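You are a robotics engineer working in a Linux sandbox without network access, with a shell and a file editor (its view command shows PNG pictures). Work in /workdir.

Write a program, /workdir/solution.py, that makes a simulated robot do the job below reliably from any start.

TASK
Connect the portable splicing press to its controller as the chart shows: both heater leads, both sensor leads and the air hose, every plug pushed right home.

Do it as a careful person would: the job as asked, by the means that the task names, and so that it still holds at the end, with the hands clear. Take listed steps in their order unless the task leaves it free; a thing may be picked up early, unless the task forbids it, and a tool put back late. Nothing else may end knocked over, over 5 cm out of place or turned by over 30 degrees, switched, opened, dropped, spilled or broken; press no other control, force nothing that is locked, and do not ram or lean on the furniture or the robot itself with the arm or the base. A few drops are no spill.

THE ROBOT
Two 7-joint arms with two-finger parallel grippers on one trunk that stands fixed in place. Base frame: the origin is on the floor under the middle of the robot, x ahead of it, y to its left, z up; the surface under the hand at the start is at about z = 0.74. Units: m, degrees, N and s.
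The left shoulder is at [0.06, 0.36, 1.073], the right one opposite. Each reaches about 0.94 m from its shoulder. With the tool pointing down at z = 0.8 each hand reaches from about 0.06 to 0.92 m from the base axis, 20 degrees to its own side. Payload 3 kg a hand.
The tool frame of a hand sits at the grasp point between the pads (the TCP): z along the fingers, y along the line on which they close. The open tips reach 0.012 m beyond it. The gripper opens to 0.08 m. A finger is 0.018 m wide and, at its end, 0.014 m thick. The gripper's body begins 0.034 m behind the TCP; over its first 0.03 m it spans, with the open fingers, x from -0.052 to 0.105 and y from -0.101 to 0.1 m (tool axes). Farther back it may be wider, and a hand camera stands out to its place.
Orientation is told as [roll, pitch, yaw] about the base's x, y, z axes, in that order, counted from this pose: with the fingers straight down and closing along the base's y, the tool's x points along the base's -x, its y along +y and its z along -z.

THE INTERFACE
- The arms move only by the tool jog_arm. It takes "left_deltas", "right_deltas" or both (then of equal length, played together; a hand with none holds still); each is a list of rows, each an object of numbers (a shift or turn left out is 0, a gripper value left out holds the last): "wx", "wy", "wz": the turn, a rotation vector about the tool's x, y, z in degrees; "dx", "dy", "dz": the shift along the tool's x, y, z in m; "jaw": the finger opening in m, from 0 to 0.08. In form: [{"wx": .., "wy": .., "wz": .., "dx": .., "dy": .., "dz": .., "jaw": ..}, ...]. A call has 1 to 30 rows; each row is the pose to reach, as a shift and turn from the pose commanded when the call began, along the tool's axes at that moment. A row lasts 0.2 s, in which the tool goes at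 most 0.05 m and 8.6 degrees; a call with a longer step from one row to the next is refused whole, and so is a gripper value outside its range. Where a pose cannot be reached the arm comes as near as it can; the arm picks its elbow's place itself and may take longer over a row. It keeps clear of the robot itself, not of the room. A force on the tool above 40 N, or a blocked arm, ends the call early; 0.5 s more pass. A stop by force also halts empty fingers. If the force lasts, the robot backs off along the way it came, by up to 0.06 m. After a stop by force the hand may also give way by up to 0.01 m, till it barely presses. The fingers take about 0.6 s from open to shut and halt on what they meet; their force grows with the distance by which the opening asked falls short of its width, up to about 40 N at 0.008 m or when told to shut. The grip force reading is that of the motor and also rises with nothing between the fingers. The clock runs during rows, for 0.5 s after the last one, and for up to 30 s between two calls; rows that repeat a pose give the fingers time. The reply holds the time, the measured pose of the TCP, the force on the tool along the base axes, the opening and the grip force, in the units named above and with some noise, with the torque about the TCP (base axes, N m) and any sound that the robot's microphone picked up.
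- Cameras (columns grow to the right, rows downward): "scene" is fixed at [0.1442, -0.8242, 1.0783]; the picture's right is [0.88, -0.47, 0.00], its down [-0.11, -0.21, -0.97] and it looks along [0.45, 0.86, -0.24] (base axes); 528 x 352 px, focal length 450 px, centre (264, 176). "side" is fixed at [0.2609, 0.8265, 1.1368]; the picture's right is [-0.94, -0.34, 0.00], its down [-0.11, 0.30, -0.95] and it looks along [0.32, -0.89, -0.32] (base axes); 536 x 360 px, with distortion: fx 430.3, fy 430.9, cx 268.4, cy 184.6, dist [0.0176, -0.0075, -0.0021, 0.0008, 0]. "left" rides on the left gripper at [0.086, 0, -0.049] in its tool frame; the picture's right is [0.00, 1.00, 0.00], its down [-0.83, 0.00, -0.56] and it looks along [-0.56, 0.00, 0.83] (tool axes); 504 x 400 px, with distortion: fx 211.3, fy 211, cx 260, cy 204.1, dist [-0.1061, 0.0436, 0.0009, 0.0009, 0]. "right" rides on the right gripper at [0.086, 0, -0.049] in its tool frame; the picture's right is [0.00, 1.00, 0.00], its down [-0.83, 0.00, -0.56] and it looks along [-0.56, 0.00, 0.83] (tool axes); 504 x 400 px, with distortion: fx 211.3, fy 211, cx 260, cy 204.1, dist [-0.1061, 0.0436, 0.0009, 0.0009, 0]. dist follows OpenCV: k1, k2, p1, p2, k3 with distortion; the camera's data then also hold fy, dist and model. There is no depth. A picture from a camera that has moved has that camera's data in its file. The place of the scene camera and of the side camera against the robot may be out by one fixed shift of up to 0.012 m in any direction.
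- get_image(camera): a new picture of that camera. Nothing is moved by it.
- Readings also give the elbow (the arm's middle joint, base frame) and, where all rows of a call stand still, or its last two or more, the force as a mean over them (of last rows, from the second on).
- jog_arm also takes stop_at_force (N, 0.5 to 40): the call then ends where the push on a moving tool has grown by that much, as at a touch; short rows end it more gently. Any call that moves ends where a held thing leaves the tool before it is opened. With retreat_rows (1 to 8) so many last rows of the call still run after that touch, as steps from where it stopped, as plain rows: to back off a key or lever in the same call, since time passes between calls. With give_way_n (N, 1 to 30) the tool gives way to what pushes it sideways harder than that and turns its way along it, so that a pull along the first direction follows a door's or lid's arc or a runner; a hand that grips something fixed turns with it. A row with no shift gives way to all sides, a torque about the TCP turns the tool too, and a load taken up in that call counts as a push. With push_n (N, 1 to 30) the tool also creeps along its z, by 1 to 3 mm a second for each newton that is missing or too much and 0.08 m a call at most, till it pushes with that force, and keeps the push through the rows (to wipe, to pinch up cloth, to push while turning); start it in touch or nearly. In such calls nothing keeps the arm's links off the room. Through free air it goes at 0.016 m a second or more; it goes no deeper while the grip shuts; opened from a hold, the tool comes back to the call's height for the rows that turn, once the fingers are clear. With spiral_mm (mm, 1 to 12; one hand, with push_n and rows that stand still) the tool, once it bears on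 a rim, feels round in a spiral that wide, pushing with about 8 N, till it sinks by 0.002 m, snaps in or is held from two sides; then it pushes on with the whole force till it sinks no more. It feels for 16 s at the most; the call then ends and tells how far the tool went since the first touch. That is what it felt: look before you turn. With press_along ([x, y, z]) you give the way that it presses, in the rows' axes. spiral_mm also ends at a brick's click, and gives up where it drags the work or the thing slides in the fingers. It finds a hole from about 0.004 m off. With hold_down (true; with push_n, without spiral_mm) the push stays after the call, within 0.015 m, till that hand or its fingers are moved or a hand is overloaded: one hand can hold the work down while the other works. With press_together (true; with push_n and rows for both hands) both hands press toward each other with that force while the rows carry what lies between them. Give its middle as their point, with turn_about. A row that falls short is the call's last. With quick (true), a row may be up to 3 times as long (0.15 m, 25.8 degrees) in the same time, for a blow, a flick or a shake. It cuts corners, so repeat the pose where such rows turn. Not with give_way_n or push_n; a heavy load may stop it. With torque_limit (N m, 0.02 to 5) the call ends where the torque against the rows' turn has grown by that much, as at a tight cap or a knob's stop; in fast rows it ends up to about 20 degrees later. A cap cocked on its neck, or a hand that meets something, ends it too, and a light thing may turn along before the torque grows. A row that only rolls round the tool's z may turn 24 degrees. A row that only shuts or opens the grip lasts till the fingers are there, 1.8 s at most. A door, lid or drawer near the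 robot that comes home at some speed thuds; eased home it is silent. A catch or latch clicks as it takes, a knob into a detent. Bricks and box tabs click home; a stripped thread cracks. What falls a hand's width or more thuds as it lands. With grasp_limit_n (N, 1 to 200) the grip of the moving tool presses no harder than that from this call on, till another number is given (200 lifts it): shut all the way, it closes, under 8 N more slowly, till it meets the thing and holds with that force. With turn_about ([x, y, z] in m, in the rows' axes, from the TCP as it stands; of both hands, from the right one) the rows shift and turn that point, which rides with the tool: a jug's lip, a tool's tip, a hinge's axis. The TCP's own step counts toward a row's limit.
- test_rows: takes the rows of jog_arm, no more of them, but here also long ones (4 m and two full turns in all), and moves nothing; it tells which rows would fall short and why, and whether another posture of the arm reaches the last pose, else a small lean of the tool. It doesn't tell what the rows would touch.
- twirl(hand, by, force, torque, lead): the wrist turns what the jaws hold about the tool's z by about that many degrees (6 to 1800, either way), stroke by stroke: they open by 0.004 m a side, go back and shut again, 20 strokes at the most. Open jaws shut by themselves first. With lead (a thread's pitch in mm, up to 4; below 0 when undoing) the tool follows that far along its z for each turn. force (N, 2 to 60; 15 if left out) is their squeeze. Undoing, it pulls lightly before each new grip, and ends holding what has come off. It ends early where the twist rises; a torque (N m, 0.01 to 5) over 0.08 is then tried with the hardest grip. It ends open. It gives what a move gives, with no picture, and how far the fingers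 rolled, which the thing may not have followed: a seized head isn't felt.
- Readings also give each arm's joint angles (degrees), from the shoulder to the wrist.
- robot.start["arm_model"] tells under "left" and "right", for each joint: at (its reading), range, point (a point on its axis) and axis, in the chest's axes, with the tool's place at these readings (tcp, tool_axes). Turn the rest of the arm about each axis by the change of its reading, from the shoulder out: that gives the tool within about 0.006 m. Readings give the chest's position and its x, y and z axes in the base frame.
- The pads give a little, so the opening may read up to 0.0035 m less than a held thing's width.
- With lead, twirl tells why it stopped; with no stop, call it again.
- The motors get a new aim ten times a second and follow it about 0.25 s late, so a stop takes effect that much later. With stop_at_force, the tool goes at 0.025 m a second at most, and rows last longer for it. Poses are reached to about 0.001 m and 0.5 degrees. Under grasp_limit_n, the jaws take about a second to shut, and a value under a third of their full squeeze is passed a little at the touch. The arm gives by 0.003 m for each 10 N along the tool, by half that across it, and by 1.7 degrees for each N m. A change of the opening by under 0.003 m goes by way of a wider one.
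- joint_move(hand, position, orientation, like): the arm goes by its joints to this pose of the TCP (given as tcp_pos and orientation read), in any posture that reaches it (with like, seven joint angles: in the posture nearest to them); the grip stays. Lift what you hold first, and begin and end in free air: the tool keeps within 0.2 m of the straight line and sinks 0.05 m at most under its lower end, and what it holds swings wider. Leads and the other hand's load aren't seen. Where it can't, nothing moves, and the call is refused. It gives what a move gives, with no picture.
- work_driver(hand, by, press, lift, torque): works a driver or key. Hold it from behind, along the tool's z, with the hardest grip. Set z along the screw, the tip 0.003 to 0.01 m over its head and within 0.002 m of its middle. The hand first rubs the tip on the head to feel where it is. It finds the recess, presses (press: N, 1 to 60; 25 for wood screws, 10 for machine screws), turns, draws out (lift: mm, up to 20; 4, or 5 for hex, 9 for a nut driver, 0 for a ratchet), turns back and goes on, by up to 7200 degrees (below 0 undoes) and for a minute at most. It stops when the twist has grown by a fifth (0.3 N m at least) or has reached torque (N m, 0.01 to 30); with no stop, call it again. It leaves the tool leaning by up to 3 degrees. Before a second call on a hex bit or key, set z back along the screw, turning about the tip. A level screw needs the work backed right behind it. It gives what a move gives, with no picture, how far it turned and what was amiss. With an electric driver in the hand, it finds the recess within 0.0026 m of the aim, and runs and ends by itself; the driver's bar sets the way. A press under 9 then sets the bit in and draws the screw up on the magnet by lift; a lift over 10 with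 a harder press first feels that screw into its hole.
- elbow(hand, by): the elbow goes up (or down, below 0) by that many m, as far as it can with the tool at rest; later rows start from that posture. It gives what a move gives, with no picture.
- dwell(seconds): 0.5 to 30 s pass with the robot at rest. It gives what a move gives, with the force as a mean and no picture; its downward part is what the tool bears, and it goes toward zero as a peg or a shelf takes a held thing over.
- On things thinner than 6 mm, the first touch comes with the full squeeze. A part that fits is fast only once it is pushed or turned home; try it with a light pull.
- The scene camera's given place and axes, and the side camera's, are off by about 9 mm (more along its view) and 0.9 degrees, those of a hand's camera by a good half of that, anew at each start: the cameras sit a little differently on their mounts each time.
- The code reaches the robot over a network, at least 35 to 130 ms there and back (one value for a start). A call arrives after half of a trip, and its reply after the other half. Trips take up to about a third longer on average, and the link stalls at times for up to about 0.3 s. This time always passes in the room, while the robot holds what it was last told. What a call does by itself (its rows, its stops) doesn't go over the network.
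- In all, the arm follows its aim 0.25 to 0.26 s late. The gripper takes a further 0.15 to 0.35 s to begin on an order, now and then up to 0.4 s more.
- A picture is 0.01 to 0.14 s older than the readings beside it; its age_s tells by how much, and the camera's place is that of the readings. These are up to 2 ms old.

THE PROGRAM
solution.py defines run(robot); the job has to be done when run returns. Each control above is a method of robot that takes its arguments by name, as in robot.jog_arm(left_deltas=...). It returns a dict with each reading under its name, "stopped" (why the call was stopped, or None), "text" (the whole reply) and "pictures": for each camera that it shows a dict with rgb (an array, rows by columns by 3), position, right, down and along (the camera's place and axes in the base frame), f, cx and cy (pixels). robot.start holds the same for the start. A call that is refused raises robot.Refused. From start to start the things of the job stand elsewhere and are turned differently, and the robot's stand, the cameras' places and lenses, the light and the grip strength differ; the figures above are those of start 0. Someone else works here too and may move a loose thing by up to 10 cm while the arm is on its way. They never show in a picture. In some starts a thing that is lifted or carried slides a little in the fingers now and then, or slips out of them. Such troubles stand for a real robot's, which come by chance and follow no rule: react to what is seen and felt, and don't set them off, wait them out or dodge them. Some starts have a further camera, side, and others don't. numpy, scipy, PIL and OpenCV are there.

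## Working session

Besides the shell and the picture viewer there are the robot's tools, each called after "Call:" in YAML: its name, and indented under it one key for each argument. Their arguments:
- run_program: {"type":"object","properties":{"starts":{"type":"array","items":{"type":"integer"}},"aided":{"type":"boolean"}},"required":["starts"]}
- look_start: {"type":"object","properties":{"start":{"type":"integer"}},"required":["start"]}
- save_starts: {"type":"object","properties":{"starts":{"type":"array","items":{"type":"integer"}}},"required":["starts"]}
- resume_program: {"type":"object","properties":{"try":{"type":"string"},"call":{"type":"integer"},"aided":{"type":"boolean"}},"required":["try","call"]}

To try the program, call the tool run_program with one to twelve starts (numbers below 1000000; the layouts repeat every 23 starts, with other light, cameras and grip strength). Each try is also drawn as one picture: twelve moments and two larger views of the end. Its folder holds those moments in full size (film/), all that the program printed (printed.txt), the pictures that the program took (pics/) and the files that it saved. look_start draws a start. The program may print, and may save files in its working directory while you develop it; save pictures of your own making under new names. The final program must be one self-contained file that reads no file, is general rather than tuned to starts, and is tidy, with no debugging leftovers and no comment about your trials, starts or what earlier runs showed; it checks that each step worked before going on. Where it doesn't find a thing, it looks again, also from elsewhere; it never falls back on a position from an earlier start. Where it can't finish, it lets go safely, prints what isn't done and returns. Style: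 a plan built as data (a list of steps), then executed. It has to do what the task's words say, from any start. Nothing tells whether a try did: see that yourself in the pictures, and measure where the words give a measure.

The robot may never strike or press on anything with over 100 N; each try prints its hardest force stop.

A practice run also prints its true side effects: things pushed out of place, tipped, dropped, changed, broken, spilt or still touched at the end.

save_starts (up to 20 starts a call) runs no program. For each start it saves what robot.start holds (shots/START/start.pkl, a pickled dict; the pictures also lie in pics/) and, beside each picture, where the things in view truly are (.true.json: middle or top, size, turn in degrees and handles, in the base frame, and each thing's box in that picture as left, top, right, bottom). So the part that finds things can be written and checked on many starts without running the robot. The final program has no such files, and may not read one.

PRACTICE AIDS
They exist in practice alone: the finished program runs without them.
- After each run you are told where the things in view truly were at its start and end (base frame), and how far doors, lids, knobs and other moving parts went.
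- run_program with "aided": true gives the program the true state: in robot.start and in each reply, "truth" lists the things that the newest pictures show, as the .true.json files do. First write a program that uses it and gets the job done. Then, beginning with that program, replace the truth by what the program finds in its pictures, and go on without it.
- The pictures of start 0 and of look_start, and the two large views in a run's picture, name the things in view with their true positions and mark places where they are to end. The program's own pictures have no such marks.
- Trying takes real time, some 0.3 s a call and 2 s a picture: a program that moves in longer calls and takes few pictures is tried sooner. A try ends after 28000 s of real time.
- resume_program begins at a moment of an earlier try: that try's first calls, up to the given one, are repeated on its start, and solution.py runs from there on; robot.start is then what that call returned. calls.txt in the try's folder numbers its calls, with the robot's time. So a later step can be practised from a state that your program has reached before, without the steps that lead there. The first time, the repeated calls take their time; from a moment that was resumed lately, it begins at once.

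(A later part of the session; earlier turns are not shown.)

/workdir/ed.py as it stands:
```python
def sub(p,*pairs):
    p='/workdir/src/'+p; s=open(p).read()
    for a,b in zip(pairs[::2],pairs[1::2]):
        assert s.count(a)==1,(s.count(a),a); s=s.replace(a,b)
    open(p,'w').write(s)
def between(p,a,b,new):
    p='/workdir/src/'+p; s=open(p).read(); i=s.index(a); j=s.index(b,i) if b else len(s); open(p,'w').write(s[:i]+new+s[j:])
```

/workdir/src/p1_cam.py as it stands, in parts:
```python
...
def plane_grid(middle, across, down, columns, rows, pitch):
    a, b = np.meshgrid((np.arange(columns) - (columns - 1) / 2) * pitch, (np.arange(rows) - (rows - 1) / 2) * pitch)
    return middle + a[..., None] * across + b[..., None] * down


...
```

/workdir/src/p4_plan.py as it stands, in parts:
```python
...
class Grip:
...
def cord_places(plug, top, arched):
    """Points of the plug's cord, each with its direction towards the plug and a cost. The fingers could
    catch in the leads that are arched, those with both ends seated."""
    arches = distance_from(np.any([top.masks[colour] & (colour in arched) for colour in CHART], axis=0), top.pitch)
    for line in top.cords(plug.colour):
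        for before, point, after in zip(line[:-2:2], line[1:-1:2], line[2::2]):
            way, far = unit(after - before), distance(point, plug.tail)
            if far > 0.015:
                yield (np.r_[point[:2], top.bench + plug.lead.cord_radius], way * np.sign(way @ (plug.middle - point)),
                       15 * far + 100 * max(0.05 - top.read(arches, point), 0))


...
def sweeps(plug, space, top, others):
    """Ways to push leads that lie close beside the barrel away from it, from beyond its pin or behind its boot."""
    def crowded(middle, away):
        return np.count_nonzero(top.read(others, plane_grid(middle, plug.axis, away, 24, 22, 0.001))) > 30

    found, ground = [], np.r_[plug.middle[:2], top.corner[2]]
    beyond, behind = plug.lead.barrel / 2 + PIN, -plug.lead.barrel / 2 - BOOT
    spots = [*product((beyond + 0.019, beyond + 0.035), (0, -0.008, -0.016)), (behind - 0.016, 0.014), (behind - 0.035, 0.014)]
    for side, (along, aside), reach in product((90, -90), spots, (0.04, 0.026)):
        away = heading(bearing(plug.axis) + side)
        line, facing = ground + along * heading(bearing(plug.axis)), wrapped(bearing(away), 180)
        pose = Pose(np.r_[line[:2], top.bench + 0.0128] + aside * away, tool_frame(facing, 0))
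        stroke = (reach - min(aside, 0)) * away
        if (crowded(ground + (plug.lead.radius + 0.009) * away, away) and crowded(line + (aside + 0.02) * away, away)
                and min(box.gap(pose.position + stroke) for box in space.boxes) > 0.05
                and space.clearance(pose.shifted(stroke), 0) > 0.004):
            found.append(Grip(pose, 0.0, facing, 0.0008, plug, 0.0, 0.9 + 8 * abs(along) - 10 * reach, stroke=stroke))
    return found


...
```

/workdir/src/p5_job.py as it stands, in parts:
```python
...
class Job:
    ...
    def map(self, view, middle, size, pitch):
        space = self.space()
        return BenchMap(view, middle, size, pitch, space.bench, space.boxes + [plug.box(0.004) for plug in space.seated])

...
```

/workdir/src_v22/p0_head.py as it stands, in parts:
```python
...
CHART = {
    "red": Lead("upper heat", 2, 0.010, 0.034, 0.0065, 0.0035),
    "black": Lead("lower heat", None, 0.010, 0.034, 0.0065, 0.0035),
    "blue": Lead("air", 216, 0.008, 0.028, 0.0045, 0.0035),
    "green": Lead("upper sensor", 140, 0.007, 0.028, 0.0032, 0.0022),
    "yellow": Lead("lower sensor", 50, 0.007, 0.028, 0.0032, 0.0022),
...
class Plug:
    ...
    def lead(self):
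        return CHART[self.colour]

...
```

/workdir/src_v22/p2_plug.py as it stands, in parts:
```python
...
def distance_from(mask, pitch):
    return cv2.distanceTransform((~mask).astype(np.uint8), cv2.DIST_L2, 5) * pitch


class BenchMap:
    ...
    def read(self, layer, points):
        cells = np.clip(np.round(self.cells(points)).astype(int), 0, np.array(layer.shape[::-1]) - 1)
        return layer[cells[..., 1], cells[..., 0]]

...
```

```bash
cd /workdir && cat src/p5_job.py
```

```text
# ---------------------------------------------------------------- the job

SEARCH_SPOTS = [(0.5, 0.18, 1.02), (0.62, 0.18, 1.02), (0.42, 0.15, 1.0), (0.72, 0.12, 1.02), (0.55, 0.3, 1.02), (0.55, 0.02, 1.02)]
SURVEY_VIEWS = {"press": [(0, 45, 0.36, 0), (-30, 40, 0.22, -35), (0, 25, 0.19, 0), (30, 40, 0.22, 35)],
                "controller": [(0, 45, 0.36, 0), (-45, 65, 0.22, 0), (0, 35, 0.18, 0), (45, 65, 0.22, 0)]}
OVERVIEWS = [(-0.28, 0.08, 0.29), (-0.22, 0.24, 0.27), (-0.26, -0.08, 0.27), (-0.08, 0.22, 0.29), (-0.33, 0.12, 0.22)]
TRAVEL_HEIGHT = 0.2
HOVER = PIN + 0.025
USUAL_LEAN = {"press": 30, "controller": -39}
ORDER = {"press": ["yellow", "green", "black", "blue", "red"], "controller": ["red", "black", "blue", "green", "yellow"]}


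class Job:
    def __init__(self, robot):
        self.link = Link(robot)
        self.arms = {hand: Arm(self.link, hand) for hand in ("left", "right")}
        self.machines, self.sightings, self.seated, self.parked = {}, [], set(), set()
        self.way_in = {}

    # -------- moving

    def space(self, filled=()):
        """As it is now, or as it will be once these sockets are filled too."""
        seated = [self.machines[name].seated_plug(colour) for name, colour in sorted(self.seated | set(filled))]
        return Space(list(self.machines.values()), seated)

    def arm_for(self, name):
        """The arm that works at this machine, with the other one out of its way."""
        for hand in set(self.arms) - self.parked - {HAND_FOR[name]}:
            self.park(hand)
        self.parked.discard(HAND_FOR[name])
        return self.arms[HAND_FOR[name]]

    def park(self, hand):
        arm = self.arms[hand]
        self.rise_to(arm, Pose(np.array([0.36, 0.5 * arm.outward, 1.06]), LEVEL))
        self.parked.add(hand)

    def travel(self, arm, goal, jaw=None, held=None, height=TRAVEL_HEIGHT, rest=1, feel=None):
        """Go by a clear way at this height over the bench or more, feeling ahead where it is tight,
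        or all along if feel gives the force to stop at."""
        space = self.space()
        way = space.route(arm.pose, goal, max(arm.width, jaw or 0), held, space.bench + height)
        for tight, stretch in groupby(way, key=lambda step: step[1]):
            poses = [pose for pose, _ in stretch]
            options = {"stop_at_force": feel or 15} if tight or feel else {}
            if arm.play(poses, jaw, 0.015 if tight else 0.045, rest * (poses[-1] is way[-1][0]), **options):
                raise Met("the hand met something on its way")
        if distance(arm.pose.position, goal.position) > 0.01:
            raise OutOfReach("the arm fell short of its goal")

    def rise_to(self, arm, goal):
        """Take the open hand to a pose high over the bench, feeling for cords if it has been among them."""
        for sidestep in (0, 0.03, -0.03, None):
            try:
                self.travel(arm, goal, jaw=OPEN, feel=6 if arm.hand in self.way_in else None)
            except OutOfReach:
                arm.follow(arm.pose.raised_to(goal.position[2]), stop_at_force=6)
            except Met:
                if sidestep is None or arm.hand not in self.way_in:
                    raise
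                self.slip_out(arm, sidestep)
                continue
            self.way_in.pop(arm.hand, None)
            return arm.unwind(goal)

    def slip_out(self, arm, sidestep):
        """Get rid of a cord that hangs on the hand: go back to where it went in, and leave straight upwards."""
        entry = self.way_in[arm.hand]
        aside = entry.shifted(entry.frame[:, 1] * sidestep)
        with suppress(Trouble):
            self.travel(arm, entry, height=0, feel=8)
            arm.follow(aside, step=0.01, stop_at_force=6)
            arm.follow(arm.pose.shifted(UP * 0.1), step=0.015, stop_at_force=5)

    # -------- looking

    def locate(self, name):
        """Find the machine in the hand camera's picture, looking from elsewhere if need be."""
        arm = self.arm_for(name)
        for spot in [None] + SEARCH_SPOTS:
            if spot:
                arm.follow(arm.pose.raised_to(1.0), Pose(np.multiply(spot, [1, arm.outward, 1]), LEVEL), rest=1)
            found = find_machine(arm.look(), name, BENCH_Z, 5 if spot is None else 4)
            if found:
                self.machines[name] = found
                return
        raise Trouble(f"the {name} was not found")

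    def survey(self, name):
        """Sight the machine's sockets from several sides."""
        arm = self.arm_for(name)
        for _ in range(3):
            self.locate(name)
            machine, sightings = self.machines[name], []
            for azimuth, elevation, reach, roll in SURVEY_VIEWS[name]:
                arm.follow(viewpoint(machine.middle, machine.yaw + azimuth, elevation, reach, roll), rest=2)
                view = arm.look()
                pixels = match_sockets(view, machine, 0.016)
                if len(pixels) < 3:
                    break
                sightings.append((view, name, pixels))
            else:
                self.sightings += sightings
                return
        raise Trouble(f"the {name}'s sockets do not show clearly")

    def calibrate(self):
        mounts, self.machines, miss = calibrate(self.sightings, self.machines)
        if miss > 0.4:
            raise Trouble("the views of the sockets do not agree")
        for hand, mount in mounts.items():
            self.arms[hand].mount = mount

    def map(self, view, middle, size, pitch):
        space = self.space()
        return BenchMap(view, middle, size, pitch, space.bench, space.boxes + [plug.box(0.004) for plug in space.seated])

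    def look_down(self, name, eye):
        """A wide map of the bench, seen by the hand that works at this machine."""
        arm = self.arm_for(name)
        self.rise_to(arm, camera_at(eye))
        view = arm.look()
        self.keep_track(view, name)
        return self.map(view, view.eye + [0.19, 0, 0], (0.56, 0.72), 0.001)

    def keep_track(self, view, name):
        """Correct the machine's place if its empty sockets show that it has moved."""
        machine, empty = self.machines[name], [colour for colour in CHART if (name, colour) not in self.seated]
        pixels = match_sockets(view, machine, 0.012, 0.75, empty) or match_sockets(view, machine, 0.025, 0.85, empty)
        shift = max((distance(view.project(machine.socket(colour)), pixels[colour]) for colour in pixels), default=0)
        if not pixels and len(empty) > 2:
            self.machines[name] = find_machine(view, name, machine.origin[2], max(len(empty) - 1, 3), False) or machine
        elif shift > (1.5 if len(pixels) > 1 else 3.0):
            moved, miss = place_machine(view, machine, pixels, False)
            self.machines[name] = moved if miss < 0.6 else machine

    def own_end(self, top, name, colour):
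        """Of the loose plugs of this colour in view, the one meant for this machine."""
        outward, plugs = OUTWARD[name], top.plugs(colour)[:2]
        if not any(seated == colour for _, seated in self.seated):
            between = np.mean([machine.origin[1] for machine in self.machines.values()])
            plugs = [plug for plug in plugs if (plug.middle[1] - between + 0.1 * plug.axis[1]) * outward > 0]
        return plugs[0] if plugs else None

    def find_plug(self, name, colour):
        """A map and the plug in it; where no view shows the plug, the end of its cord tells where it is."""
        inferred = []
        for spot in OVERVIEWS:
            top = self.look_down(name, self.machines[name].pose.world(np.multiply(spot, [1, OUTWARD[name], 1])))
            plug = self.own_end(top, name, colour)
            if plug:
                return top, plug
            inferred += [(top, plug) for plug in top.inferred_plugs(colour)]
        if not inferred:
            raise Trouble(f"the {colour} lead was not found")
        return max(inferred, key=lambda found: found[1].middle[1] * OUTWARD[name])

    def look_at(self, arm, plug, poses):
        """A map round the plug from the first of these poses that the hand can take, and the plug in it."""
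        space = self.space().with_cords()
        pose = next((pose for pose in poses if space.clearance(pose, OPEN) > ROOMY and arm.reaches(pose)), arm.pose)
        self.travel(arm, pose, jaw=OPEN, height=0.1, rest=2)
        near = self.map(arm.look(), plug.middle, (0.3, 0.3) if plug.seen else (0.4, 0.4), 0.0006)
        return near, nearest(near.plugs(plug.colour), plug, 0.025 if plug.seen else 0.07)

    def close_look(self, arm, plug):
        """The plug from the side and from above, which also tells whether it lies flat."""
        across = float(np.clip(wrapped(bearing(plug.axis) + 90, 180), -50, 50))
        side, from_side = self.look_at(arm, plug, [viewpoint(plug.middle, facing, elevation, reach)
                                                   for elevation, reach in ((40, 0.21), (45, 0.26), (55, 0.22))
                                                   for facing in (across, 0, across + 30, across - 30)])
        for turns in ((0, 35, -35), (-35, 35))[:1 + plug.seen]:
            near, from_above = self.look_at(arm, plug, [
                camera_at(plug.middle + UP * height - back * heading(across + more), across + more, lean)
                for back, height, lean in ((0.0, 0.19, -15), (0.04, 0.22, -10), (0.07, 0.26, 0), (0.14, 0.26, 0))
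                for more in turns])
            if from_above:
                break
        else:
            inferred = nearest(near.inferred_plugs(plug.colour), plug, 0.08)
            if inferred is None:
                raise Trouble(f"the {plug.colour} plug is not where it was")
            return near, inferred
        if from_side and distance(from_side.middle, from_above.middle) < 0.025:
            tilted = fit_plug([near, side], from_above, flat=False)
            slope, rise = abs(tilted.axis[2]), tilted.middle[2] - from_above.middle[2]
            if (slope > 0.07 or rise > 0.002) and rise > slope * plug.lead.barrel / 2 - 0.0012:
                return near, tilted
        return near, from_above

    def inspect(self, name):
        """Take note of any socket of this machine that has lost its plug."""
        arm = self.arm_for(name)
        self.rise_to(arm, camera_at(self.machines[name].pose.world([-0.24, 0, 0.29])))
        self.seated -= {(name, colour) for colour in match_sockets(arm.look(), self.machines[name], 0.025, 0.85)}

    # -------- handling plugs

    def loose_plugs(self, top, but):
        return [plug for colour in CHART for plug in top.plugs(colour) if distance(plug.middle, but.middle) > 0.012]

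    def choose_grip(self, arm, top, plug, name, loose, tried, firm):
        machine, space, others = self.machines[name], self.space(), top.others(plug)
        arched = [colour for colour in CHART if all((other, colour) in self.seated for other in ORDER)]
        on_cord = list(cord_places(plug, top, arched))
        grips = loose_grips(plug, top, on_cord) + rakes(plug, space, on_cord)
        if firm and plug.seen:
            direct = firm_grips(plug, machine, lean_for(space.including(loose), machine, plug.colour), space.bench)
            grips += direct + sweeps(plug, space, top, others) * fits(direct, space)
        for grip in ranked(grips, space.including(loose), top, others, tried)[:25]:
            if arm.reaches(grip.pose.shifted(UP * 0.1), grip.pose):
                return grip
        raise Trouble(f"there is no room to grip the {plug.colour} plug")

    def pick(self, name, top, plug, tried, firm):
        """Take hold of the plug and lift it. Gives the grip and the plug's pose in the tool's frame,
        or nothing if the fingers first had to make room."""
        arm, loose = self.arm_for(name), self.loose_plugs(top, plug)
        near, plug = self.close_look(arm, plug)
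        grip = self.choose_grip(arm, near, plug, name, loose, tried, firm)
        tried.append(grip)
        above = grip.pose.shifted(UP * 0.024)
        self.travel(arm, above, jaw=grip.jaw, height=0.11)
        arm.settle(above)
        self.way_in[arm.hand] = above
        arm.follow(grip.pose, step=0.006, rest=1, stop_at_force=6)
        if grip.stroke is not None:
            return self.rake(arm, grip)
        short = arm.pose.position[2] - grip.pose.position[2]
        if short > max(1.2 * grip.radius, 0.004):
            raise Trouble(f"the fingers did not get down round the {plug.colour} plug")
        arm.set_jaw(0)
        crosswise = arm.width > 2 * grip.radius + 0.008
        held = arm.pose.sees((plug if crosswise else grip.aligned).pose)
        arm.follow(arm.pose.shifted(UP * 0.028), step=0.014)
        if arm.width < grip.radius:
            raise Trouble(f"the fingers missed the {plug.colour} plug")
        bite = plug.middle[2] - near.bench - grip.tips - short
        return replace(grip, firm=grip.firm and bite > 0.0005 and self.holds(arm, plug.colour)), held

    def rake(self, arm, grip):
        arm.follow(arm.pose.shifted(grip.stroke), step=0.006, stop_at_force=6)
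        arm.follow(arm.pose.shifted(UP * 0.04), step=0.015, stop_at_force=8)

    def holds(self, arm, colour):
        return abs(arm.width - (2 * CHART[colour].radius - 0.0013)) < 0.0015

    def ready_grip(self, name, plug, space):
        """The grip that takes this plug straight to its socket with room to spare, if there is one."""
        grips = firm_grips(plug, self.machines[name], USUAL_LEAN[name], space.bench, (-15, 0))[::4]
        return grips[0] if all(space.clearance(grip.pose, grip.jaw) > 0.012 for grip in grips) else None

    def lay_down(self, name, top, plug, grip, held, filled):
        """Put the held plug where it can be gripped well, also once these sockets are filled."""
        arm, machine = self.arm_for(name), self.machines[name]
        if arm.width < grip.radius:
            raise Trouble(f"the {plug.colour} plug slipped out of the fingers")
        anchors = [other.tail for other in self.space().seated if other.colour == plug.colour]
        loose, trailing = self.loose_plugs(top, plug), distance(grip.pose.position, plug.middle) * grip.on_cord
        space, later = self.space().including(loose), self.space(filled).including(loose).with_cords()
        places = ((laid.pose.carrying(held), self.ready_grip(name, laid, later))
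                  for laid in resting_places(top, plug, machine, anchors[0] if anchors else None, trailing))
        places = ((down, ready) for down, ready in places if ready and space.clearance(down, grip.jaw) > 0.008)
        down = next((down for down, ready in islice(places, 20)
                     if arm.reaches(down.shifted(UP * 0.03), down) and arm.reaches(ready.pose.shifted(UP * 0.1), ready.pose)), grip.pose)
        self.travel(arm, down.shifted(UP * 0.025), held=held, height=0, rest=0, feel=6)
        self.put_down(arm, down)

    def put_down(self, arm, down):
        arm.follow(down.shifted(UP * 0.001), step=0.008, rest=1, stop_at_force=5)
        arm.set_jaw(min(OPEN, arm.width + 0.012))
        arm.follow(arm.pose.shifted(UP * 0.04), step=0.02)

    def choose_seating(self, arm, machine, colour, held, loose):
        """The tool's pose with the plug home; if it can be, one that leaves the wrist some way to go."""
        homes = seatings(self.space().including(loose), machine, colour, held)
        easy = [(home, 9) for home, gap in homes if gap > 0.002]
        for home, spare in easy + [(home, 0) for home, gap in homes[:8] if gap > -0.003]:
            flatter = Pose(home.position, turn(spare * unit(np.cross(home.frame[:, 2], UP))) @ home.frame)
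            if arm.reaches(home.shifted(-machine.inward * HOVER), home, flatter):
                return home
        return None

    def insert(self, name, colour, held, loose):
        """Carry the plug to its socket and push it home, or else bring it back. Tells whether it snapped in."""
        arm, machine = self.arm_for(name), self.machines[name]
        lifted, home = arm.pose, self.choose_seating(arm, machine, colour, held, loose)
        if home is None:
            return False
        with suppress(Trouble):
            self.travel(arm, home.shifted(-machine.inward * HOVER), held=held, height=0.07, feel=12)
            if any(self.holds(arm, colour) and self.plug_in(arm, machine, home, spiral) for spiral in (6, 10)):
                return True
        self.travel(arm, lifted, held=held, height=0.07, feel=12)
        return False

    def plug_in(self, arm, machine, home, spiral):
        """Feel for the hole and push; a plug that jams in it is gripped anew, which lets it straighten."""
        mouth = home.shifted(-machine.inward * (PIN + 0.005))
        if not arm.follow(mouth, step=0.006, rest=1, stop_at_force=5):
            arm.settle(mouth)
        if self.push(arm, machine, spiral):
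            return True
        if (home.position - arm.pose.position) @ machine.inward < PIN / 2:
            arm.set_jaw(arm.width + 0.005)
            arm.set_jaw(0)
            if self.push(arm, machine, 1):
                return True
        arm.follow(arm.pose.shifted(machine.inward * ((home.position - arm.pose.position) @ machine.inward - HOVER)), step=0.008)
        return False

    def push(self, arm, machine, spiral):
        heard = len(self.link.sounds)
        arm.jog([{}] * 3, push_n=20, spiral_mm=spiral, press_along=(arm.pose.frame.T @ machine.inward).tolist())
        return "snap" in self.link.sounds[heard:]

    def let_go(self, arm):
        arm.set_jaw(min(OPEN, arm.width + 0.009))
        back = arm.pose.shifted(arm.pose.frame[:, 2] * -0.04)
        arm.follow(back, step=0.01, stop_at_force=12)
        self.way_in[arm.hand] = arm.pose

    def recover(self, arm):
        """Free the hand after a mishap."""
        arm.set_jaw(min(OPEN, arm.width + 0.012))
        if arm.pose.position[2] < self.space().bench + 0.05:
            arm.follow(arm.pose.shifted(UP * 0.03 - heading(0) * 0.005), step=0.01, stop_at_force=8)

    # -------- freeing a lead that runs behind one of the controller's feet

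    def caught_lead(self, name):
        """The colour of a lead that comes out from under the controller on the side of this machine's hand."""
        side, frame = OUTWARD[name], self.machines["controller"].pose
        top = self.look_down(name, frame.world([-0.23, 0.157 * side, 0.29]))
        strip = frame.world([(x, 0.146 * side, 0.0035) for x in np.arange(-0.04, 0.09, 0.001)])
        return next((colour for colour, lead in CHART.items() if lead.hue and top.read(top.masks[colour], strip).sum() > 2), None)

    def stance(self, arm):
        """The pose from which this hand can push the controller's display, if it reaches that far."""
        controller = self.machines["controller"]
        stances = (Pose(controller.pose.world([0.025, side * arm.outward, 0.124]), tool_frame(controller.yaw, 35))
                   for side in (0, 0.04, 0.08))
        return next((ready for ready in stances if self.space().clearance(ready, 0) > 0.004
                     and arm.reaches(ready, ready.shifted(heading(controller.yaw) * 0.044))), None)

    def tip_back(self, arm, ready):
        """Push the controller's display until the front feet are off the bench."""
        ahead = heading(self.machines["controller"].yaw)
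        self.parked.discard(arm.hand)
        self.travel(arm, ready, jaw=0)
        if not arm.follow(ready.shifted(ahead * 0.025), step=0.003, rest=1, stop_at_force=5):
            raise Trouble("the fingers did not meet the controller")
        arm.follow(arm.pose.shifted(ahead * 0.027), step=0.004, rest=1)

    def sweep_round(self, arm, corner, more):
        """The hand's way round the controller's corner to the front."""
        yaw, span = self.machines["controller"].yaw, max(distance(corner[:2], arm.pose.position[:2]), 0.11)
        first = np.clip(abs(bearing(arm.pose.position - corner) - yaw), 90, 140)
        return [Pose(corner + (span + longer) * heading(yaw + arm.outward * angle), arm.pose.frame)
                for angle, longer in zip(np.linspace(first, 150, 5), np.linspace(0, more, 5))]

    def draw_through(self, arm, corner, more, colour, held):
        """The left hand's way along the press until the lead's far end is past the controller's corner."""
        way = heading(bearing(self.machines["press"].pose.world([-0.19, 0.25, 0]) - corner))
        last = Plug(colour, corner + (CORD + 0.19 + more) * way, way).pose.carrying(held)
        return [arm.pose, arm.pose.shifted(heading(180) * 0.05), last]

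    def unhook(self, name, colour, tried):
        """Bring the lead out from behind the foot on this hand's side while the other hand tips the controller back."""
        corner = self.machines["controller"].pose.world([-0.048, 0.14 * OUTWARD[name], 0.04])
        puller = name if self.stance(self.arms["left"]) else "press"
        helper = self.arms["right" if puller == "press" else "left"]
        ready = self.stance(helper)
        if ready is None:
            raise Trouble("the controller's display is out of reach")
        picked = self.pick(puller, *self.find_plug(puller, colour), tried, False)
        if not picked:
            return
        grip, held = picked
        arm, more = self.arm_for(puller), 0.015 * len(tried)
        way = self.sweep_round(arm, corner, more) if puller == name else self.draw_through(arm, corner, more, colour, held)
        self.travel(arm, way[0], held=held, height=0, feel=6)
        self.tip_back(helper, ready)
        arm.follow(*way[1:], step=0.01, rest=1, stop_at_force=10)
        helper.follow(ready, step=0.003, rest=1)
        self.put_down(arm, arm.pose.shifted(UP * (grip.pose.position[2] - arm.pose.position[2])))

    def free_leads(self):
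        """See to it that no lead is caught under the controller."""
        tried = {"press": [], "controller": []}
        for name in tried:
            for _ in range(6):
                colour = self.caught_lead(name)
                if colour is None:
                    break
                try:
                    self.unhook(name, colour, tried[name])
                except Trouble as trouble:
                    print(f"{trouble}; trying again")
                    for hand in set(self.arms) - self.parked:
                        self.recover(self.arms[hand])
        if any(tried.values()):
            self.sightings = [sighting for sighting in self.sightings if sighting[1] != "controller"]
            self.survey("controller")
            self.calibrate()

    # -------- connecting

    def shut_in(self, top, name, colour, spared):
        """A plug whose turn comes later and that would by then be out of the hand's reach, if there is one,
        with the sockets that will be filled by then."""
        order = ORDER[name]
        for k in range(order.index(colour) + 1, len(order)):
            plug, filled = self.own_end(top, name, order[k]), [(name, earlier) for earlier in order[:k]]
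            if plug is None or plug.colour in spared or (name, plug.colour) in self.seated:
                continue
            firm = firm_grips(plug, self.machines[name], USUAL_LEAN[name], top.bench)
            sure = [grip for grip in loose_grips(plug, top) if grip.cost < 3.6]
            soon = self.space([(name, colour)]).including([other for other in self.loose_plugs(top, plug) if other.colour != colour])
            if not fits(firm, self.space(filled).with_cords()) and not fits(sure, soon.with_cords()):
                return plug, filled
        return None

    def handle(self, name, top, plug, tried, filled):
        """Put the plug into its socket if its turn has come and the grip allows, or else in a better place."""
        picked = self.pick(name, top, plug, tried, not filled)
        if not picked:
            return
        grip, held = picked
        if grip.firm and self.insert(name, plug.colour, held, self.loose_plugs(top, plug)):
            self.seated.add((name, plug.colour))
            self.let_go(self.arm_for(name))
        else:
            self.lay_down(name, top, plug, grip, held, filled)

    def connect(self, name, colour):
        tries, tried = Counter(), {other: [] for other in CHART}
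        while (name, colour) not in self.seated:
            if tries[colour] == 15:
                raise Trouble(f"the {colour} plug would not go into the {name}")
            handled = colour
            try:
                top, plug = self.find_plug(name, colour)
                spared = [other for other in tries if tries[other] >= 4]
                plug, filled = self.shut_in(top, name, colour, spared) or (plug, ())
                handled = plug.colour
                self.handle(name, top, plug, tried[handled], filled)
            except Trouble as trouble:
                print(f"{trouble}; trying again")
                self.recover(self.arms[HAND_FOR[name]])
            tries[handled] += 1


CONNECTIONS = [(name, colour) for name, order in ORDER.items() for colour in order]

PLAN = [
    (Job.survey, "controller"),
    (Job.survey, "press"),
    (Job.calibrate,),
    (Job.free_leads,),
    *[(Job.connect, name, colour) for name, colour in CONNECTIONS],
    (Job.inspect, "controller"),
    (Job.inspect, "press"),
    *[(Job.connect, name, colour) for name, colour in CONNECTIONS],
    (Job.park, "left"),
    (Job.park, "right"),
]
GROUNDWORK = (Job.survey, Job.calibrate)


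def run(robot):
    job = Job(robot)
    for step, *arguments in PLAN:
        try:
            step(job, *arguments)
        except Trouble as trouble:
            print(f"{step.__name__}: {trouble}")
            if step in GROUNDWORK:
                break
    for name, colour in CONNECTIONS:
        if (name, colour) not in job.seated:
            print(f"Not done: the {colour} plug is not in the {name}'s {CHART[colour].socket} socket.")
```

```bash
cd /workdir && cat src/p2_plug.py src/z_dev.py mk.py
```

```text
# ---------------------------------------------------------------- finding the leads

def disc(radius):
    return cv2.getStructuringElement(cv2.MORPH_ELLIPSE, (2 * int(round(radius)) + 1,) * 2)


def distance_from(mask, pitch):
    return cv2.distanceTransform((~mask).astype(np.uint8), cv2.DIST_L2, 5) * pitch


class BenchMap:
    """A view redrawn from straight above at the height of the cords, with a mask for each lead.
    Columns run along x, rows along y."""

    def __init__(self, view, middle, size, pitch, bench, obstacles):
        self.view, self.pitch, self.bench = view, pitch, bench
        grid = plane_grid(np.r_[middle[:2], bench + 0.0035], heading(0), heading(90),
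                          int(size[0] / pitch), int(size[1] / pitch), pitch)
        self.corner, pixels = grid[0, 0], view.project(grid)
        hidden = np.any([box.hides(view.eye, grid[::2, ::2]) for box in obstacles + view.fingers], axis=0)
        self.seen = view.shows(pixels) & ~np.kron(hidden, np.ones((2, 2), bool))[:len(grid), :grid.shape[1]]
        if self.seen.sum() * pitch ** 2 < 0.002:
            raise Trouble("the bench is out of sight")
        rgb = view.sample(cv2.GaussianBlur(view.rgb.astype(np.float32), (0, 0), 0.4), pixels, cv2.INTER_CUBIC)
        shown = rgb[self.seen][::7]
        white = np.median(shown[shown.min(axis=1) >= np.percentile(shown.min(axis=1), 60)], axis=0)
        hue, saturation, value = cv2.split(cv2.cvtColor(np.maximum(rgb / white, 1e-3), cv2.COLOR_RGB2HSV))
        light = cv2.morphologyEx(value * self.seen, cv2.MORPH_CLOSE, np.ones((int(0.04 / pitch),) * 2))
        light = np.clip(cv2.blur(light, (int(0.01 / pitch),) * 2), 0.6, 1.05)
        bare = cv2.morphologyEx((self.seen & (saturation < 0.2) & (value > 0.55)).astype(np.uint8), cv2.MORPH_OPEN,
                                np.ones((int(0.012 / pitch),) * 2))
        self.top = np.zeros_like(bare)
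        cv2.fillConvexPoly(self.top, cv2.convexHull(cv2.findNonZero(bare)), 1)
        self.top = self.top.astype(bool)
        usable = self.seen & self.top
        self.masks = {colour: usable & (saturation > 0.32) & (value > 0.25) & (abs((hue - lead.hue + 180) % 360 - 180) < 20)
                      for colour, lead in CHART.items() if lead.hue is not None}
        self.dark = usable & (saturation <= 0.32) & (value < 0.6 * light)
        black = cv2.morphologyEx((self.dark & (value < 0.5 * light)).astype(np.uint8), cv2.MORPH_CLOSE, disc(0.0012 / pitch))
        self.masks["black"] = (black > 0) & (distance_from(~self.seen, pitch) > 0.004)
        self.depths = {colour: distance_from(~mask, pitch) for colour, mask in self.masks.items()}

    def cells(self, points):
        """Where points of the room show in the map, as (column, row)."""
        way = np.asarray(points) - self.view.eye
        flat = self.view.eye + way * ((self.corner[2] - self.view.eye[2]) / np.minimum(way[..., 2:], -1e-3))
        return (flat - self.corner)[..., :2] / self.pitch

    def spots(self, cells, height):
        """The points at this height over the bench that show at these cells."""
        way = self.corner + np.insert(np.asarray(cells, float) * self.pitch, 2, 0, axis=-1) - self.view.eye
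        return self.view.eye + way * ((self.bench + height - self.view.eye[2]) / way[..., 2:])

    def read(self, layer, points):
        cells = np.clip(np.round(self.cells(points)).astype(int), 0, np.array(layer.shape[::-1]) - 1)
        return layer[cells[..., 1], cells[..., 0]]

    def silhouette(self, plug):
        cells = self.cells(plug.rims())
        return cells[cv2.convexHull(cells.astype(np.float32), returnPoints=False)[:, 0]]

    def likeness(self, plug):
        """How well a barrel in this place fills its colour's mask and leaves the surroundings empty."""
        hull = self.silhouette(plug)
        first = np.maximum(hull.min(axis=0) - 0.004 / self.pitch, 0).astype(int)
        last = np.maximum(hull.max(axis=0) + 0.004 / self.pitch, 0).astype(int)
        window = self.masks[plug.colour][first[1]:last[1], first[0]:last[0]]
        if min(window.shape) < 2:
            return 0.0
        drawn = cv2.fillConvexPoly(np.zeros(window.shape, np.uint8), np.round((hull - first) * 16).astype(np.int32), 1, shift=4)
        around = cv2.dilate(drawn, disc(0.004 / self.pitch)) > drawn
        return float(window[drawn > 0].sum() / max(cv2.contourArea(hull.astype(np.float32)), drawn.sum(), 1)
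                     - window[around].sum() / max(around.sum(), 1))

    def covers(self, colour):
        """Where a lead of another colour may lie over this one."""
        return np.any([self.masks[other] for other in CHART if other not in (colour, "black")], axis=0)

    def cord_end(self, plug):
        """How much the plug's rear looks like a black boot with a cord behind it; what is covered counts half."""
        fan = np.array([heading(bearing(plug.axis) + 180 + a) for a in range(-40, 41, 4)])
        level = np.r_[plug.tail[:2], (plug.tail[2] + self.corner[2]) / 2]
        boot, cord = plug.tail + np.outer([0.001, 0.003, 0.005], plug.axis), level + np.multiply.outer([0.008, 0.013, 0.018], fan)
        covers = self.covers(plug.colour)
        return float(np.maximum(self.read(self.dark, boot), self.read(covers, boot) / 2).mean()
                     + np.maximum(self.read(self.masks[plug.colour], cord).max(axis=1), self.read(covers, cord).mean(axis=1) / 2).mean())

    def runs_on(self, plug):
        """Whether the barrel's colour goes on past the pin, as a dark seam in the bench does."""
        ahead = plane_grid(plug.tip + 0.012 * plug.axis, plug.axis, np.cross(UP, plug.axis), 8, 5, 0.003)
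        return self.read(self.masks[plug.colour], ahead).mean() > 0.7

    def edge(self, plug):
        """Outline points of the colour's mask near the barrel."""
        contours = cv2.findContours(self.masks[plug.colour].astype(np.uint8), cv2.RETR_LIST, cv2.CHAIN_APPROX_NONE)[0]
        points = np.vstack([np.zeros((0, 1, 2)), *contours])[:, 0]
        points = points[abs(outside(self.silhouette(plug), points)) < 0.004 / self.pitch]
        covered = ~self.seen | self.covers(plug.colour)
        return points[distance_from(covered, self.pitch)[points[:, 1].astype(int), points[:, 0].astype(int)] > 0.0015]

    def plugs(self, colour):
        """Every plug of this colour, the likeliest first."""
        lead, found = CHART[colour], []
        bulk = cv2.GaussianBlur(self.masks[colour].astype(np.float32), (0, 0), 0.9 * lead.radius / self.pitch)
        peaks = np.argwhere((bulk > 0.45) & (bulk == cv2.dilate(bulk, np.ones((int(0.02 / self.pitch),) * 2))))
        for cell in sorted(peaks, key=lambda cell: -bulk[tuple(cell)])[:6]:
            middle = self.spots(cell[::-1], lead.radius)
            if any(distance(middle, other.middle) < 0.015 for other in found):
                continue
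            guesses = [Plug(colour, middle + along * heading(a), heading(a))
                       for a in range(0, 180, 15) for along in (0, -0.005, 0.005)]
            plug = fit_plug([self], max(guesses, key=self.likeness))
            plug = max(plug, replace(plug, axis=-plug.axis), key=self.cord_end)
            if self.likeness(plug) > 0.48 and self.cord_end(plug) > 0.6 and not self.runs_on(plug):
                found.append(plug)
        return sorted(found, key=lambda plug: -self.likeness(plug))

    def trace(self, colour, start, way, length, step=0.01):
        """Points along a cord from start on, setting out on this bearing, as far as it can be followed."""
        points, bends = [np.r_[start[:2], self.corner[2]]], np.arange(-45, 46, 5)
        while len(points) * step <= length:
            fan = np.array([heading(way + bend) for bend in bends])
            depth = [self.read(self.depths[colour], points[-1] + far * step * fan) for far in (1, 2)]
            best = np.argmax(depth[0] + 0.5 * depth[1] - abs(bends) * 2e-5)
            if depth[0][best] == depth[1][best] == 0:
                break
            way += bends[best]
            points.append(points[-1] + step * fan[best])
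        return np.array(points)

    def cord_from(self, plug, length):
        return self.trace(plug.colour, plug.tail, bearing(-plug.axis), length)

    def cords(self, colour):
        """The stretches of this colour's cord that are in view, each as points a centimetre apart."""
        lead, depth = CHART[colour], self.depths[colour]
        cells = np.argwhere((depth > 0.5 * lead.cord_radius) & (depth < lead.cord_radius + 0.0015))[:, ::-1]
        unvisited, lines = self.spots(cells, 0.0035), []
        while len(unvisited):
            patch = unvisited[np.linalg.norm(unvisited - unvisited[len(unvisited) // 2], axis=1) < 0.008]
            way = bearing(np.linalg.svd(patch - patch.mean(axis=0), full_matrices=False)[2][0])
            halves = [self.trace(colour, patch.mean(axis=0), way + back, CORD) for back in (0, 180)]
            halves = [half[:1 + np.argmax(np.r_[self.read(depth, half[1:]) > lead.cord_radius + 0.0025, True])] for half in halves]
            lines.append(np.vstack([halves[1][::-1], halves[0][1:]]))
            unvisited = unvisited[np.linalg.norm(unvisited[:, None] - lines[-1], axis=2).min(axis=1) > 0.016]
        return [line for line in lines if len(line) > 5]

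    def inferred_plugs(self, colour):
        """A plug at each place where this colour's cord thickens or goes out of sight, other than under a lead."""
        lead, found = CHART[colour], []
        covers = distance_from(self.covers(colour), self.pitch)
        for line, way in product(self.cords(colour), (1, -1)):
            before, _, end = line[::way][-3:]
            axis = unit(end - before)
            if self.read(covers, end + np.outer([0.005, 0.012], axis)).min() > 0.003:
                middle = np.r_[end[:2], self.bench + lead.radius] + axis * (BOOT + lead.barrel / 2)
                found.append(Plug(colour, middle, axis, False))
        return found

    def others(self, plug):
        """How high the other leads' cords stand over the bench, cell by cell."""
        own = np.zeros(self.seen.shape, np.uint8)
        cv2.fillConvexPoly(own, np.round(self.silhouette(plug)).astype(np.int32), 1)
        cv2.line(own, *np.round(self.cells([plug.tip, plug.middle])).astype(int).tolist(), 1, int(0.011 / self.pitch))
        masks = {colour: mask & (own == 0) for colour, mask in self.masks.items()}
        cv2.line(own, *np.round(self.cells([plug.middle, plug.tail])).astype(int).tolist(), 1, int(0.009 / self.pitch))
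        solid = cv2.morphologyEx(self.masks["black"].astype(np.uint8), cv2.MORPH_OPEN, disc(0.002 / self.pitch)) > 0
        masks["black"] = solid & (distance_from(own > 0, self.pitch) > 0.0025)
        return np.max([mask * 2 * CHART[colour].cord_radius for colour, mask in masks.items() if colour != plug.colour], axis=0)


def nearest(plugs, to, within):
    return min((plug for plug in plugs if distance(plug.middle, to.middle) < within),
               key=lambda plug: distance(plug.middle, to.middle), default=None)


def outside(hull, points):
    """How far points lie outside a convex outline, below zero inside it."""
    sides = unit(np.roll(hull, -1, axis=0) - hull)
    normals = sides[:, ::-1] * [1, -1]
    return (points @ normals.T - (hull * normals).sum(axis=1)).max(axis=1)


def fit_plug(maps, guess, flat=True):
    """Fit the barrel's outline to the edges in these maps; flat keeps it lying on the bench."""
    def moved(x):
        rise, pitch = (0, 0) if flat else x[3:5]
        middle = np.r_[guess.middle[:2] + x[:2] / 1000, maps[0].bench + guess.lead.radius + rise / 1000]
        return Plug(guess.colour, middle, unit(heading(bearing(guess.axis) + x[2]) + UP * np.tan(np.radians(pitch))))

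    def misses(x, edges):
        plug, rows = moved(x), [x * np.r_[0.01, 0.01, 0.01, 0.05, 0.02, np.ones(len(maps))]]
        for k, (top, edge) in enumerate(zip(maps, edges)):
            pixel = distance(top.view.eye, plug.middle) / top.view.focal[0] / top.pitch
            rows.append(outside(top.silhouette(plug), edge) / pixel - x[5 + k])
        return np.concatenate(rows)

    x = np.zeros(5 + len(maps))
    for scale in (1.0, 0.4) if flat else (3.0, 1.5, 0.5):
        edges = [top.edge(moved(x)) for top in maps]
        x = least_squares(lambda y: misses(y - 100, edges), x + 100, loss="cauchy", f_scale=scale, diff_step=1e-4,
                          max_nfev=25).x - 100
    return moved(x)


import pickle, time, traceback
RESUME=%RESUME%
ONLY=%ONLY%
LOG=[]; TR=open('trace.txt','w'); N=[RESUME['n'] if RESUME else 0]; JOB=[None]; TAG=['']
def note(*a):
    print('%4d %6.1f'%(N[0],JOB[0].link.readings['time']),*a,file=TR,flush=True)
def r3(v,k=3): return np.round(np.asarray(v,float),k).tolist()
def state():
    j=JOB[0]
    return dict(n=N[0],machines={k:(m.origin.tolist(),float(m.yaw)) for k,m in j.machines.items()},mounts={h:a.mount.tolist() for h,a in j.arms.items()},seated=sorted(j.seated),parked=sorted(j.parked))
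_call=Link.call
def call(self,control,**k):
    t0=self.readings['time']; q0='hand' in k and r3(self.readings[k['hand']+'_joint angles'],0); N[0]+=1; r=_call(self,control,**k)
    if control=='get_image':
        p=r['pictures'][k['camera']]
        LOG.append(dict(state(),tag=TAG[0],hand=k['camera'],pic={a:b for a,b in p.items() if a!='rgb'},read={a:b for a,b in self.readings.items() if a not in('pictures','text','truth')},truth=r.get('truth')))
    if control=='joint_move': note('   joints:',k['hand'],q0,'->',r3(r[k['hand']+'_joint angles'],0),'%.1fs'%(r['time']-t0))
    if control=='test_rows' and 'every row is in reach' not in r['text']: note('   test:',r['text'][:150].replace('\n',' '))
    if r.get('stopped') or 'heard' in r['text']:
        h='left' if 'left_deltas' in k else 'right'
        note('   stop:',str(r.get('stopped'))[:110],re.findall('heard: (.*)',r['text']),r[h+'_tcp_pos'],r[h+'_ft_force'])
    return r
Link.call=call
def wrap(cls,name,before=None,after=None):
    f=getattr(cls,name)
    def g(self,*a,**k):
        if before: before(self,*a,**k)
        try: r=f(self,*a,**k)
        except Trouble as t:
            if not getattr(t,'told',0): note('  TROUBLE',name,t); t.told=1
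            raise
        if after: after(self,r,*a,**k)
        return r
    g.__name__=name; setattr(cls,name,g)
def pl(p): return '%s %s %.0f'%(p.colour,r3(p.middle[:2]),bearing(p.axis))+' UNSEEN'*(not p.seen)+(' PITCH %.0f z%.0f'%(np.degrees(np.arcsin(p.axis[2])),(p.middle[2]-0.74-p.lead.radius)*1e3) if abs(p.axis[2])>1e-6 else '')
def gr(g,p): return 'firm' *g.firm+('' if g.stroke is None else 'RAKE' if g.radius else 'SWEEP %.0f'%bearing(g.stroke))+' r%.1f t%.0f face %.0f skew %.0f lean %.0f jaw %.0f cost %.1f'%(g.radius*1e3,g.tips*1e3,g.facing,wrapped(g.facing-bearing(p.axis),180),np.degrees(np.arcsin(g.pose.frame[:,2]@heading(g.facing))),g.jaw*1e3,g.cost)
def tag(t): TAG[0]=t
wrap(Job,'look_down',lambda s,name,*a:tag('over'))
wrap(Job,'inspect',lambda s,name,*a:tag('inspect'),lambda s,r,name:note('  seated',len(s.seated)))
wrap(Job,'caught_lead',None,lambda s,r,name:r and note('  caught',name,r))
wrap(Job,'tip_back',None,lambda s,_,a,r:note('  tipped',a.hand,r3(a.reading('ft_force'),0),r3(a.pose.position-r.position)))
def kt0(s,v,name): CUR2['m']=s.machines[name]
def kt(s,r,v,name):
    a,b=CUR2['m'],s.machines[name]
    if a is not b: note('  MOVED',name,r3((b.origin-a.origin)*1e3,1),'%.1f'%(b.yaw-a.yaw))
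CUR2={}
wrap(Job,'keep_track',kt0,kt)
wrap(Job,'close_look',lambda s,arm,p,*a:tag('close '+p.colour))
wrap(Job,'choose_grip',None,lambda s,g,arm,top,p,*a:note('  grip',pl(p),gr(g,p),[(t['tilt'],round((t['centre'][2]-.74-p.lead.radius)*1e3)) for t in LOG[-1]['truth'] or [] if 'plug' in t['name'] and t['name'].startswith(p.colour) and distance(t['centre'],p.middle)<0.03]))
wrap(Job,'pick',None,lambda s,r,name,*a:note('  raked',r3(s.arms[HAND_FOR[name]].pose.position)) if not r else note('  picked firm=%s w %.1f'%(r[0].firm,s.arms[HAND_FOR[name]].width*1e3),r3(r[1].position*1e3,1)))
wrap(Job,'lay_down',None,lambda s,r,name,*a:note('  laid',r3(s.arms[HAND_FOR[name]].pose.position[:2]),'face %.0f'%bearing(-s.arms[HAND_FOR[name]].pose.frame[:,0])))
def ins(s,r,name,c,held,*_):
    a=s.arms[HAND_FOR[name]]; m=s.machines[name]; d=a.pose.world(held.position)-m.socket(c)
    note('  insert',r,'off(mm) lat/up/in',r3([d@v*1e3 for v in(*m.face_axes(),m.inward)],1),'w %.1f'%(a.width*1e3),'q',r3(a.reading('joint angles'),0))
CUR={}
def probe(s,name,c,held,what):
    a=s.arms[HAND_FOR[name]]; tag(what+' '+c); a.look(); l=LOG[-1]; l['held']=(held.position,held.frame); lead=CHART[c]
    T=[t for t in l['truth'] or [] if t['name'].startswith(c) and 'plug' in t['name']]
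    if not T: return
    t=min(T,key=lambda t:distance(t['centre'],a.pose.position)); d=held.local(a.pose.local(t['centre']))*1e3+[0,0,lead.barrel*500-1.5]
    note('   %s up/lat/fwd'%what,r3(d,0),'tilt',t['tilt'])
def ins0(s,name,c,held,*_): CUR.update(name=name,c=c,held=held); probe(s,name,c,held,'lifted')
wrap(Job,'insert',ins0,ins)
wrap(Job,'push',lambda s,arm,m,sp:sp>1 and probe(s,*CUR.values(),'mouth'),lambda s,r,*a:r or probe(s,*CUR.values(),'jam'))
wrap(Job,'slip_out',lambda s,a,k:note('  SLIPOUT',k))
for _n in('travel','find_plug','let_go'): wrap(Job,_n)
def run(robot):
    job=JOB[0]=Job(robot); plan=PLAN; t0=time.time(); bad=[]
    if RESUME:
        job.machines={k:Machine(k,np.array(o),y) for k,(o,y) in RESUME['machines'].items()}; job.seated=set(RESUME['seated']); job.parked=set(RESUME['parked'])
        for h,m in RESUME['mounts'].items(): job.arms[h].mount=np.array(m)
    try:
        for k,(step,*a) in enumerate(PLAN):
            if (RESUME and k<RESUME['step']) or (ONLY and k>=ONLY): continue
            if step.__name__=='connect' and tuple(a) in job.seated: continue
            note('STEP',k,step.__name__,*[x for x in a if isinstance(x,str)]); LOG.append(dict(state(),step=k))
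            try: getattr(job,step.__name__)(*a)
            except Trouble as t: note('FAILED',t); print('FAILED',k,t); bad.append(k)
            if bad: break
    except Exception: print(traceback.format_exc()[-900:])
    finally:
        note('END'); print('seated',len(job.seated),'pops',job.link.sounds.count('pop'),'real %.0f'%(time.time()-t0))
        pickle.dump(LOG,open('log.pkl','wb'))
def print(*a,_p=print,**k):
    if 'file' in k or 'trying again' not in str(a[0]): _p(*a,**k)
"""mk.py [final] [only=N] [resume=RUN:STEP]"""
import sys,glob,pickle
src=''.join(open(f).read() for f in sorted(glob.glob('/workdir/src/p[0-9]_*.py')))
o=dict(a.split('=') for a in sys.argv[1:] if '=' in a); res=None
if 'resume' in o:
    r,k=o['resume'].split(':'); L=pickle.load(open(sorted(glob.glob('/workdir/runs/%s*'%r))[-1]+'/log.pkl','rb'))
    res=[l for l in L if l.get('step')==int(k)][0]; print('resume at call',res['n'])
if 'final' not in sys.argv:
    src+=open('/workdir/src/z_dev.py').read().replace('%RESUME%',repr(res)).replace('%ONLY%',o.get('only','0'))
    if 'extra' in o: src+=open('/workdir/src/'+o['extra']).read()
open('/workdir/solution.py','w').write(src); compile(src,'s','exec')
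```

```bash
cd /workdir && cat > e1.py <<'E'
from ed import *
sub('p4_plan.py','''    def crowded(middle, away):
        return np.count_nonzero(top.read(others, plane_grid(middle, plug.axis, away, 24, 22, 0.001))) > 30
''','''    def crowded(middle, away):
        return np.count_nonzero(top.read(others, plane_grid(middle, plug.axis, away, 26, 28, 0.001))) > 30
''','''crowded(ground + (plug.lead.radius + 0.009) * away, away)''','''crowded(ground + (plug.lead.radius + 0.012) * away, away)''',
'''    arches = distance_from(np.any([top.masks[colour] & (colour in arched) for colour in CHART], axis=0), top.pitch)
''','''    arches = np.any([top.masks[colour] & (colour in arched) for colour in CHART], axis=0)
    arches[[0, -1]] = arches[:, [0, -1]] = bool(arched)
    arches = distance_from(arches, top.pitch)
''','''    catch in the leads that are arched, those with both ends seated."""''','''    catch in the leads that are arched, those with both ends seated, which may also run just outside the map."""''')
E
python e1.py && cat t_pl.py && python t_pl.py 022_start57:198:black 022_start85:431:green 2>&1 | tail -20; ls runs | tail -30
```

```text
"""t_pl.py RUN:call ... replans the grip logged at that call"""
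from dev import *
ims=[]
for a in sys.argv[1:]:
    run,call,colour=a.split(':'); P=tl.pics(run); call=int(call)
    close=[l for l in P if l['n']<=call and l['tag'].startswith('close')][-1]['n']; over=[l for l in P if l['n']<=call and l['tag']=='over'][-1]['n']
    j,v,l=revive(run,over); top=j.map(v,v.eye+[0.19,0,0],(0.56,0.72),0.001); name='press' if l['hand']=='left' else 'controller'
    p=j.own_end(top,name,colour); loose=j.loose_plugs(top,p)
    j,v,l=revive(run,close); near=j.map(v,p.middle,(0.3,0.3),0.0006); p=nearest(near.plugs(colour),p,0.03)
    class A:
        def reaches(s,*a): return True
    t=time.process_time(); g=j.choose_grip(A(),near,p,name,loose,[],True); t=time.process_time()-t
    print(a,'firm'*g.firm,'stroke',g.stroke,'r %.1f face %.0f tips %.0f cost %.1f'%(g.radius*1e3,g.facing,g.tips*1e3,g.cost),'%.1fs'%t)
    rect=lambda c,w,h:np.array([c+heading(g.facing)*x*w+heading(g.facing+90)*y*h for x,y in((1,1),(1,-1),(-1,-1),(-1,1),(1,1))])
    c=np.r_[g.pose.position[:2],near.corner[2]]; lines=[rect(c+heading(g.facing+90)*s*(g.jaw/2+0.007),0.009,0.007) for s in(1,-1)]
    if g.stroke is not None: lines.append(np.array([c,c+g.stroke]))
    anchors=[o.tail for o in j.space().seated if o.colour==colour]
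    t=time.process_time(); R=resting_places(top,p,j.machines[name],anchors[0] if anchors else None,0); print('   places',len(R),R and (R[0].middle,round(bearing(R[0].axis))),'%.1fs'%(time.process_time()-t))
    ims.append(draw(near,[p]+R[:1],lines))
cv2.imwrite('v/a.png',tl.grid(ims,4)[...,::-1])
022_start57:198:black  stroke None r 10.0 face -41 tips 2 cost 2.8 1.2s
   places 201 (array([ 0.7043, -0.2999,  0.7504]), -79) 0.2s
Traceback (most recent call last):
  File "/workdir/t_pl.py", line 9, in <module>
    j,v,l=revive(run,close); near=j.map(v,p.middle,(0.3,0.3),0.0006); p=nearest(near.plugs(colour),p,0.03)
                                  ~~~~~^^^^^^^^^^^^^^^^^^^^^^^^^^^^^
  File "/workdir/src/p5_job.py", line 119, in map
    return BenchMap(view, middle, size, pitch, space.bench, space.boxes + [plug.box(0.004) for plug in space.seated])
  File "/workdir/src/p2_plug.py", line 25, in __init__
    raise Trouble("the bench is out of sight")
dev.Trouble: the bench is out of sight
015_start62
016_start32
017_start23
017_start27
017_start29
017_start31
017_start32
017_start33
017_start34
017_start45
017_start53
017_start59
017_start61
017_start62
018_start29
019_start31
020_start32
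021_start32
022_start37
022_start40
022_start44
022_start46
022_start48
022_start50
022_start54
022_start57
022_start64
022_start66
022_start76
022_start85
```

```bash
cd /workdir && grep -h "^ 198\|^ 219" runs/022_start57/trace.txt | cut -c1-200; grep -h "^ 431" runs/022_start85/trace.txt | cut -c1-200; cat ts.py | head -40
```

```text
 198  306.4   grip red [0.615, -0.234] -87 firm r10.0 t7 face 113 skew 20 lean -39 jaw 44 cost 2.1 [(90, 0)]
 219  336.0   grip red [0.61, -0.178] -77 firm r10.0 t7 face 93 skew -10 lean -39 jaw 38 cost 2.1 [(90, 0)]
 431  688.7   grip blue [0.741, -0.067] -76  r3.5 t1 face -17 skew 59 lean 30 jaw 43 cost 5.7 [(90, 0)]
"""ts.py RUN : one line per step"""
import sys,glob,re
for d in sorted(glob.glob('/workdir/runs/%s*'%sys.argv[1])):
    out=[]
    for l in open(d+'/trace.txt'):
        w=l.split(); k=w[2]
        if k=='STEP' and w[4]=='connect': out.append('|%s:%s%s'%(w[0],w[5][0].upper(),dict(black='k').get(w[6],w[6][0])))
        elif k=='caught': out.append('HOOK')
        elif k=='grip': out.append(('F' if ' firm ' in l else 'L' if re.search(r' r(7|8|10)\.0',l) else 'C')+dict(black='k').get(w[3],w[3][0])+'?'*('UNSEEN' in l))
        elif k=='insert' and w[3]=='False': out.append('x')
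        elif k=='TROUBLE': out.append('!'+('short' if 'fell short' in l else 'room' if 'no room' in l else 'lost' if 'not where' in l else 'miss' if 'missed' in l else 'down' if 'get down' in l else 'met' if 'met some' in l else w[3]))
        elif k=='MOVED': out.append('MOVED')
        elif k=='FAILED': out.append('FAILED')
        elif k=='stop:' and 'pop' in l: out.append('POP')
        elif k=='stop:' and '40 N' in l: out.append('40N@'+w[0])
    s=' '.join(out); s=re.sub(r'\|(\d+):(.)(.) F\3(?= \||$)',r'\2\3',s); s=re.sub(r'( \S+)\1{2,}',r'\1*',s)
    print(d.split('_start')[1],s[:int(sys.argv[2]) if len(sys.argv)>2 else 420])
```

```bash
cd /workdir && python t_pl.py 022_start57:198:red 022_start57:219:red 022_start85:431:blue 022_start50:264:red 2>&1 | tail -20
```

```text
022_start57:198:red  stroke [0.0399 0.0021 0.    ] r 0.0 face 3 tips 1 cost 0.9 1.4s
   places 134 (array([ 0.6008, -0.2384,  0.7504]), -94) 0.2s
022_start57:219:red  stroke [0.0546 0.0123 0.    ] r 0.0 face 13 tips 1 cost 0.9 1.1s
   places 123 (array([ 0.597 , -0.2188,  0.7504]), -79) 0.1s
022_start85:431:blue  stroke None r 3.5 face -17 tips 1 cost 8.1 0.9s
   places 695 (array([ 0.7012, -0.0893,  0.7478]), -99) 0.2s
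022_start50:264:red  stroke [0.0479 0.0036 0.    ] r 0.0 face 4 tips 1 cost 1.0 1.1s
   places 66 (array([ 0.7196, -0.0821,  0.7505]), -86) 0.1s
```

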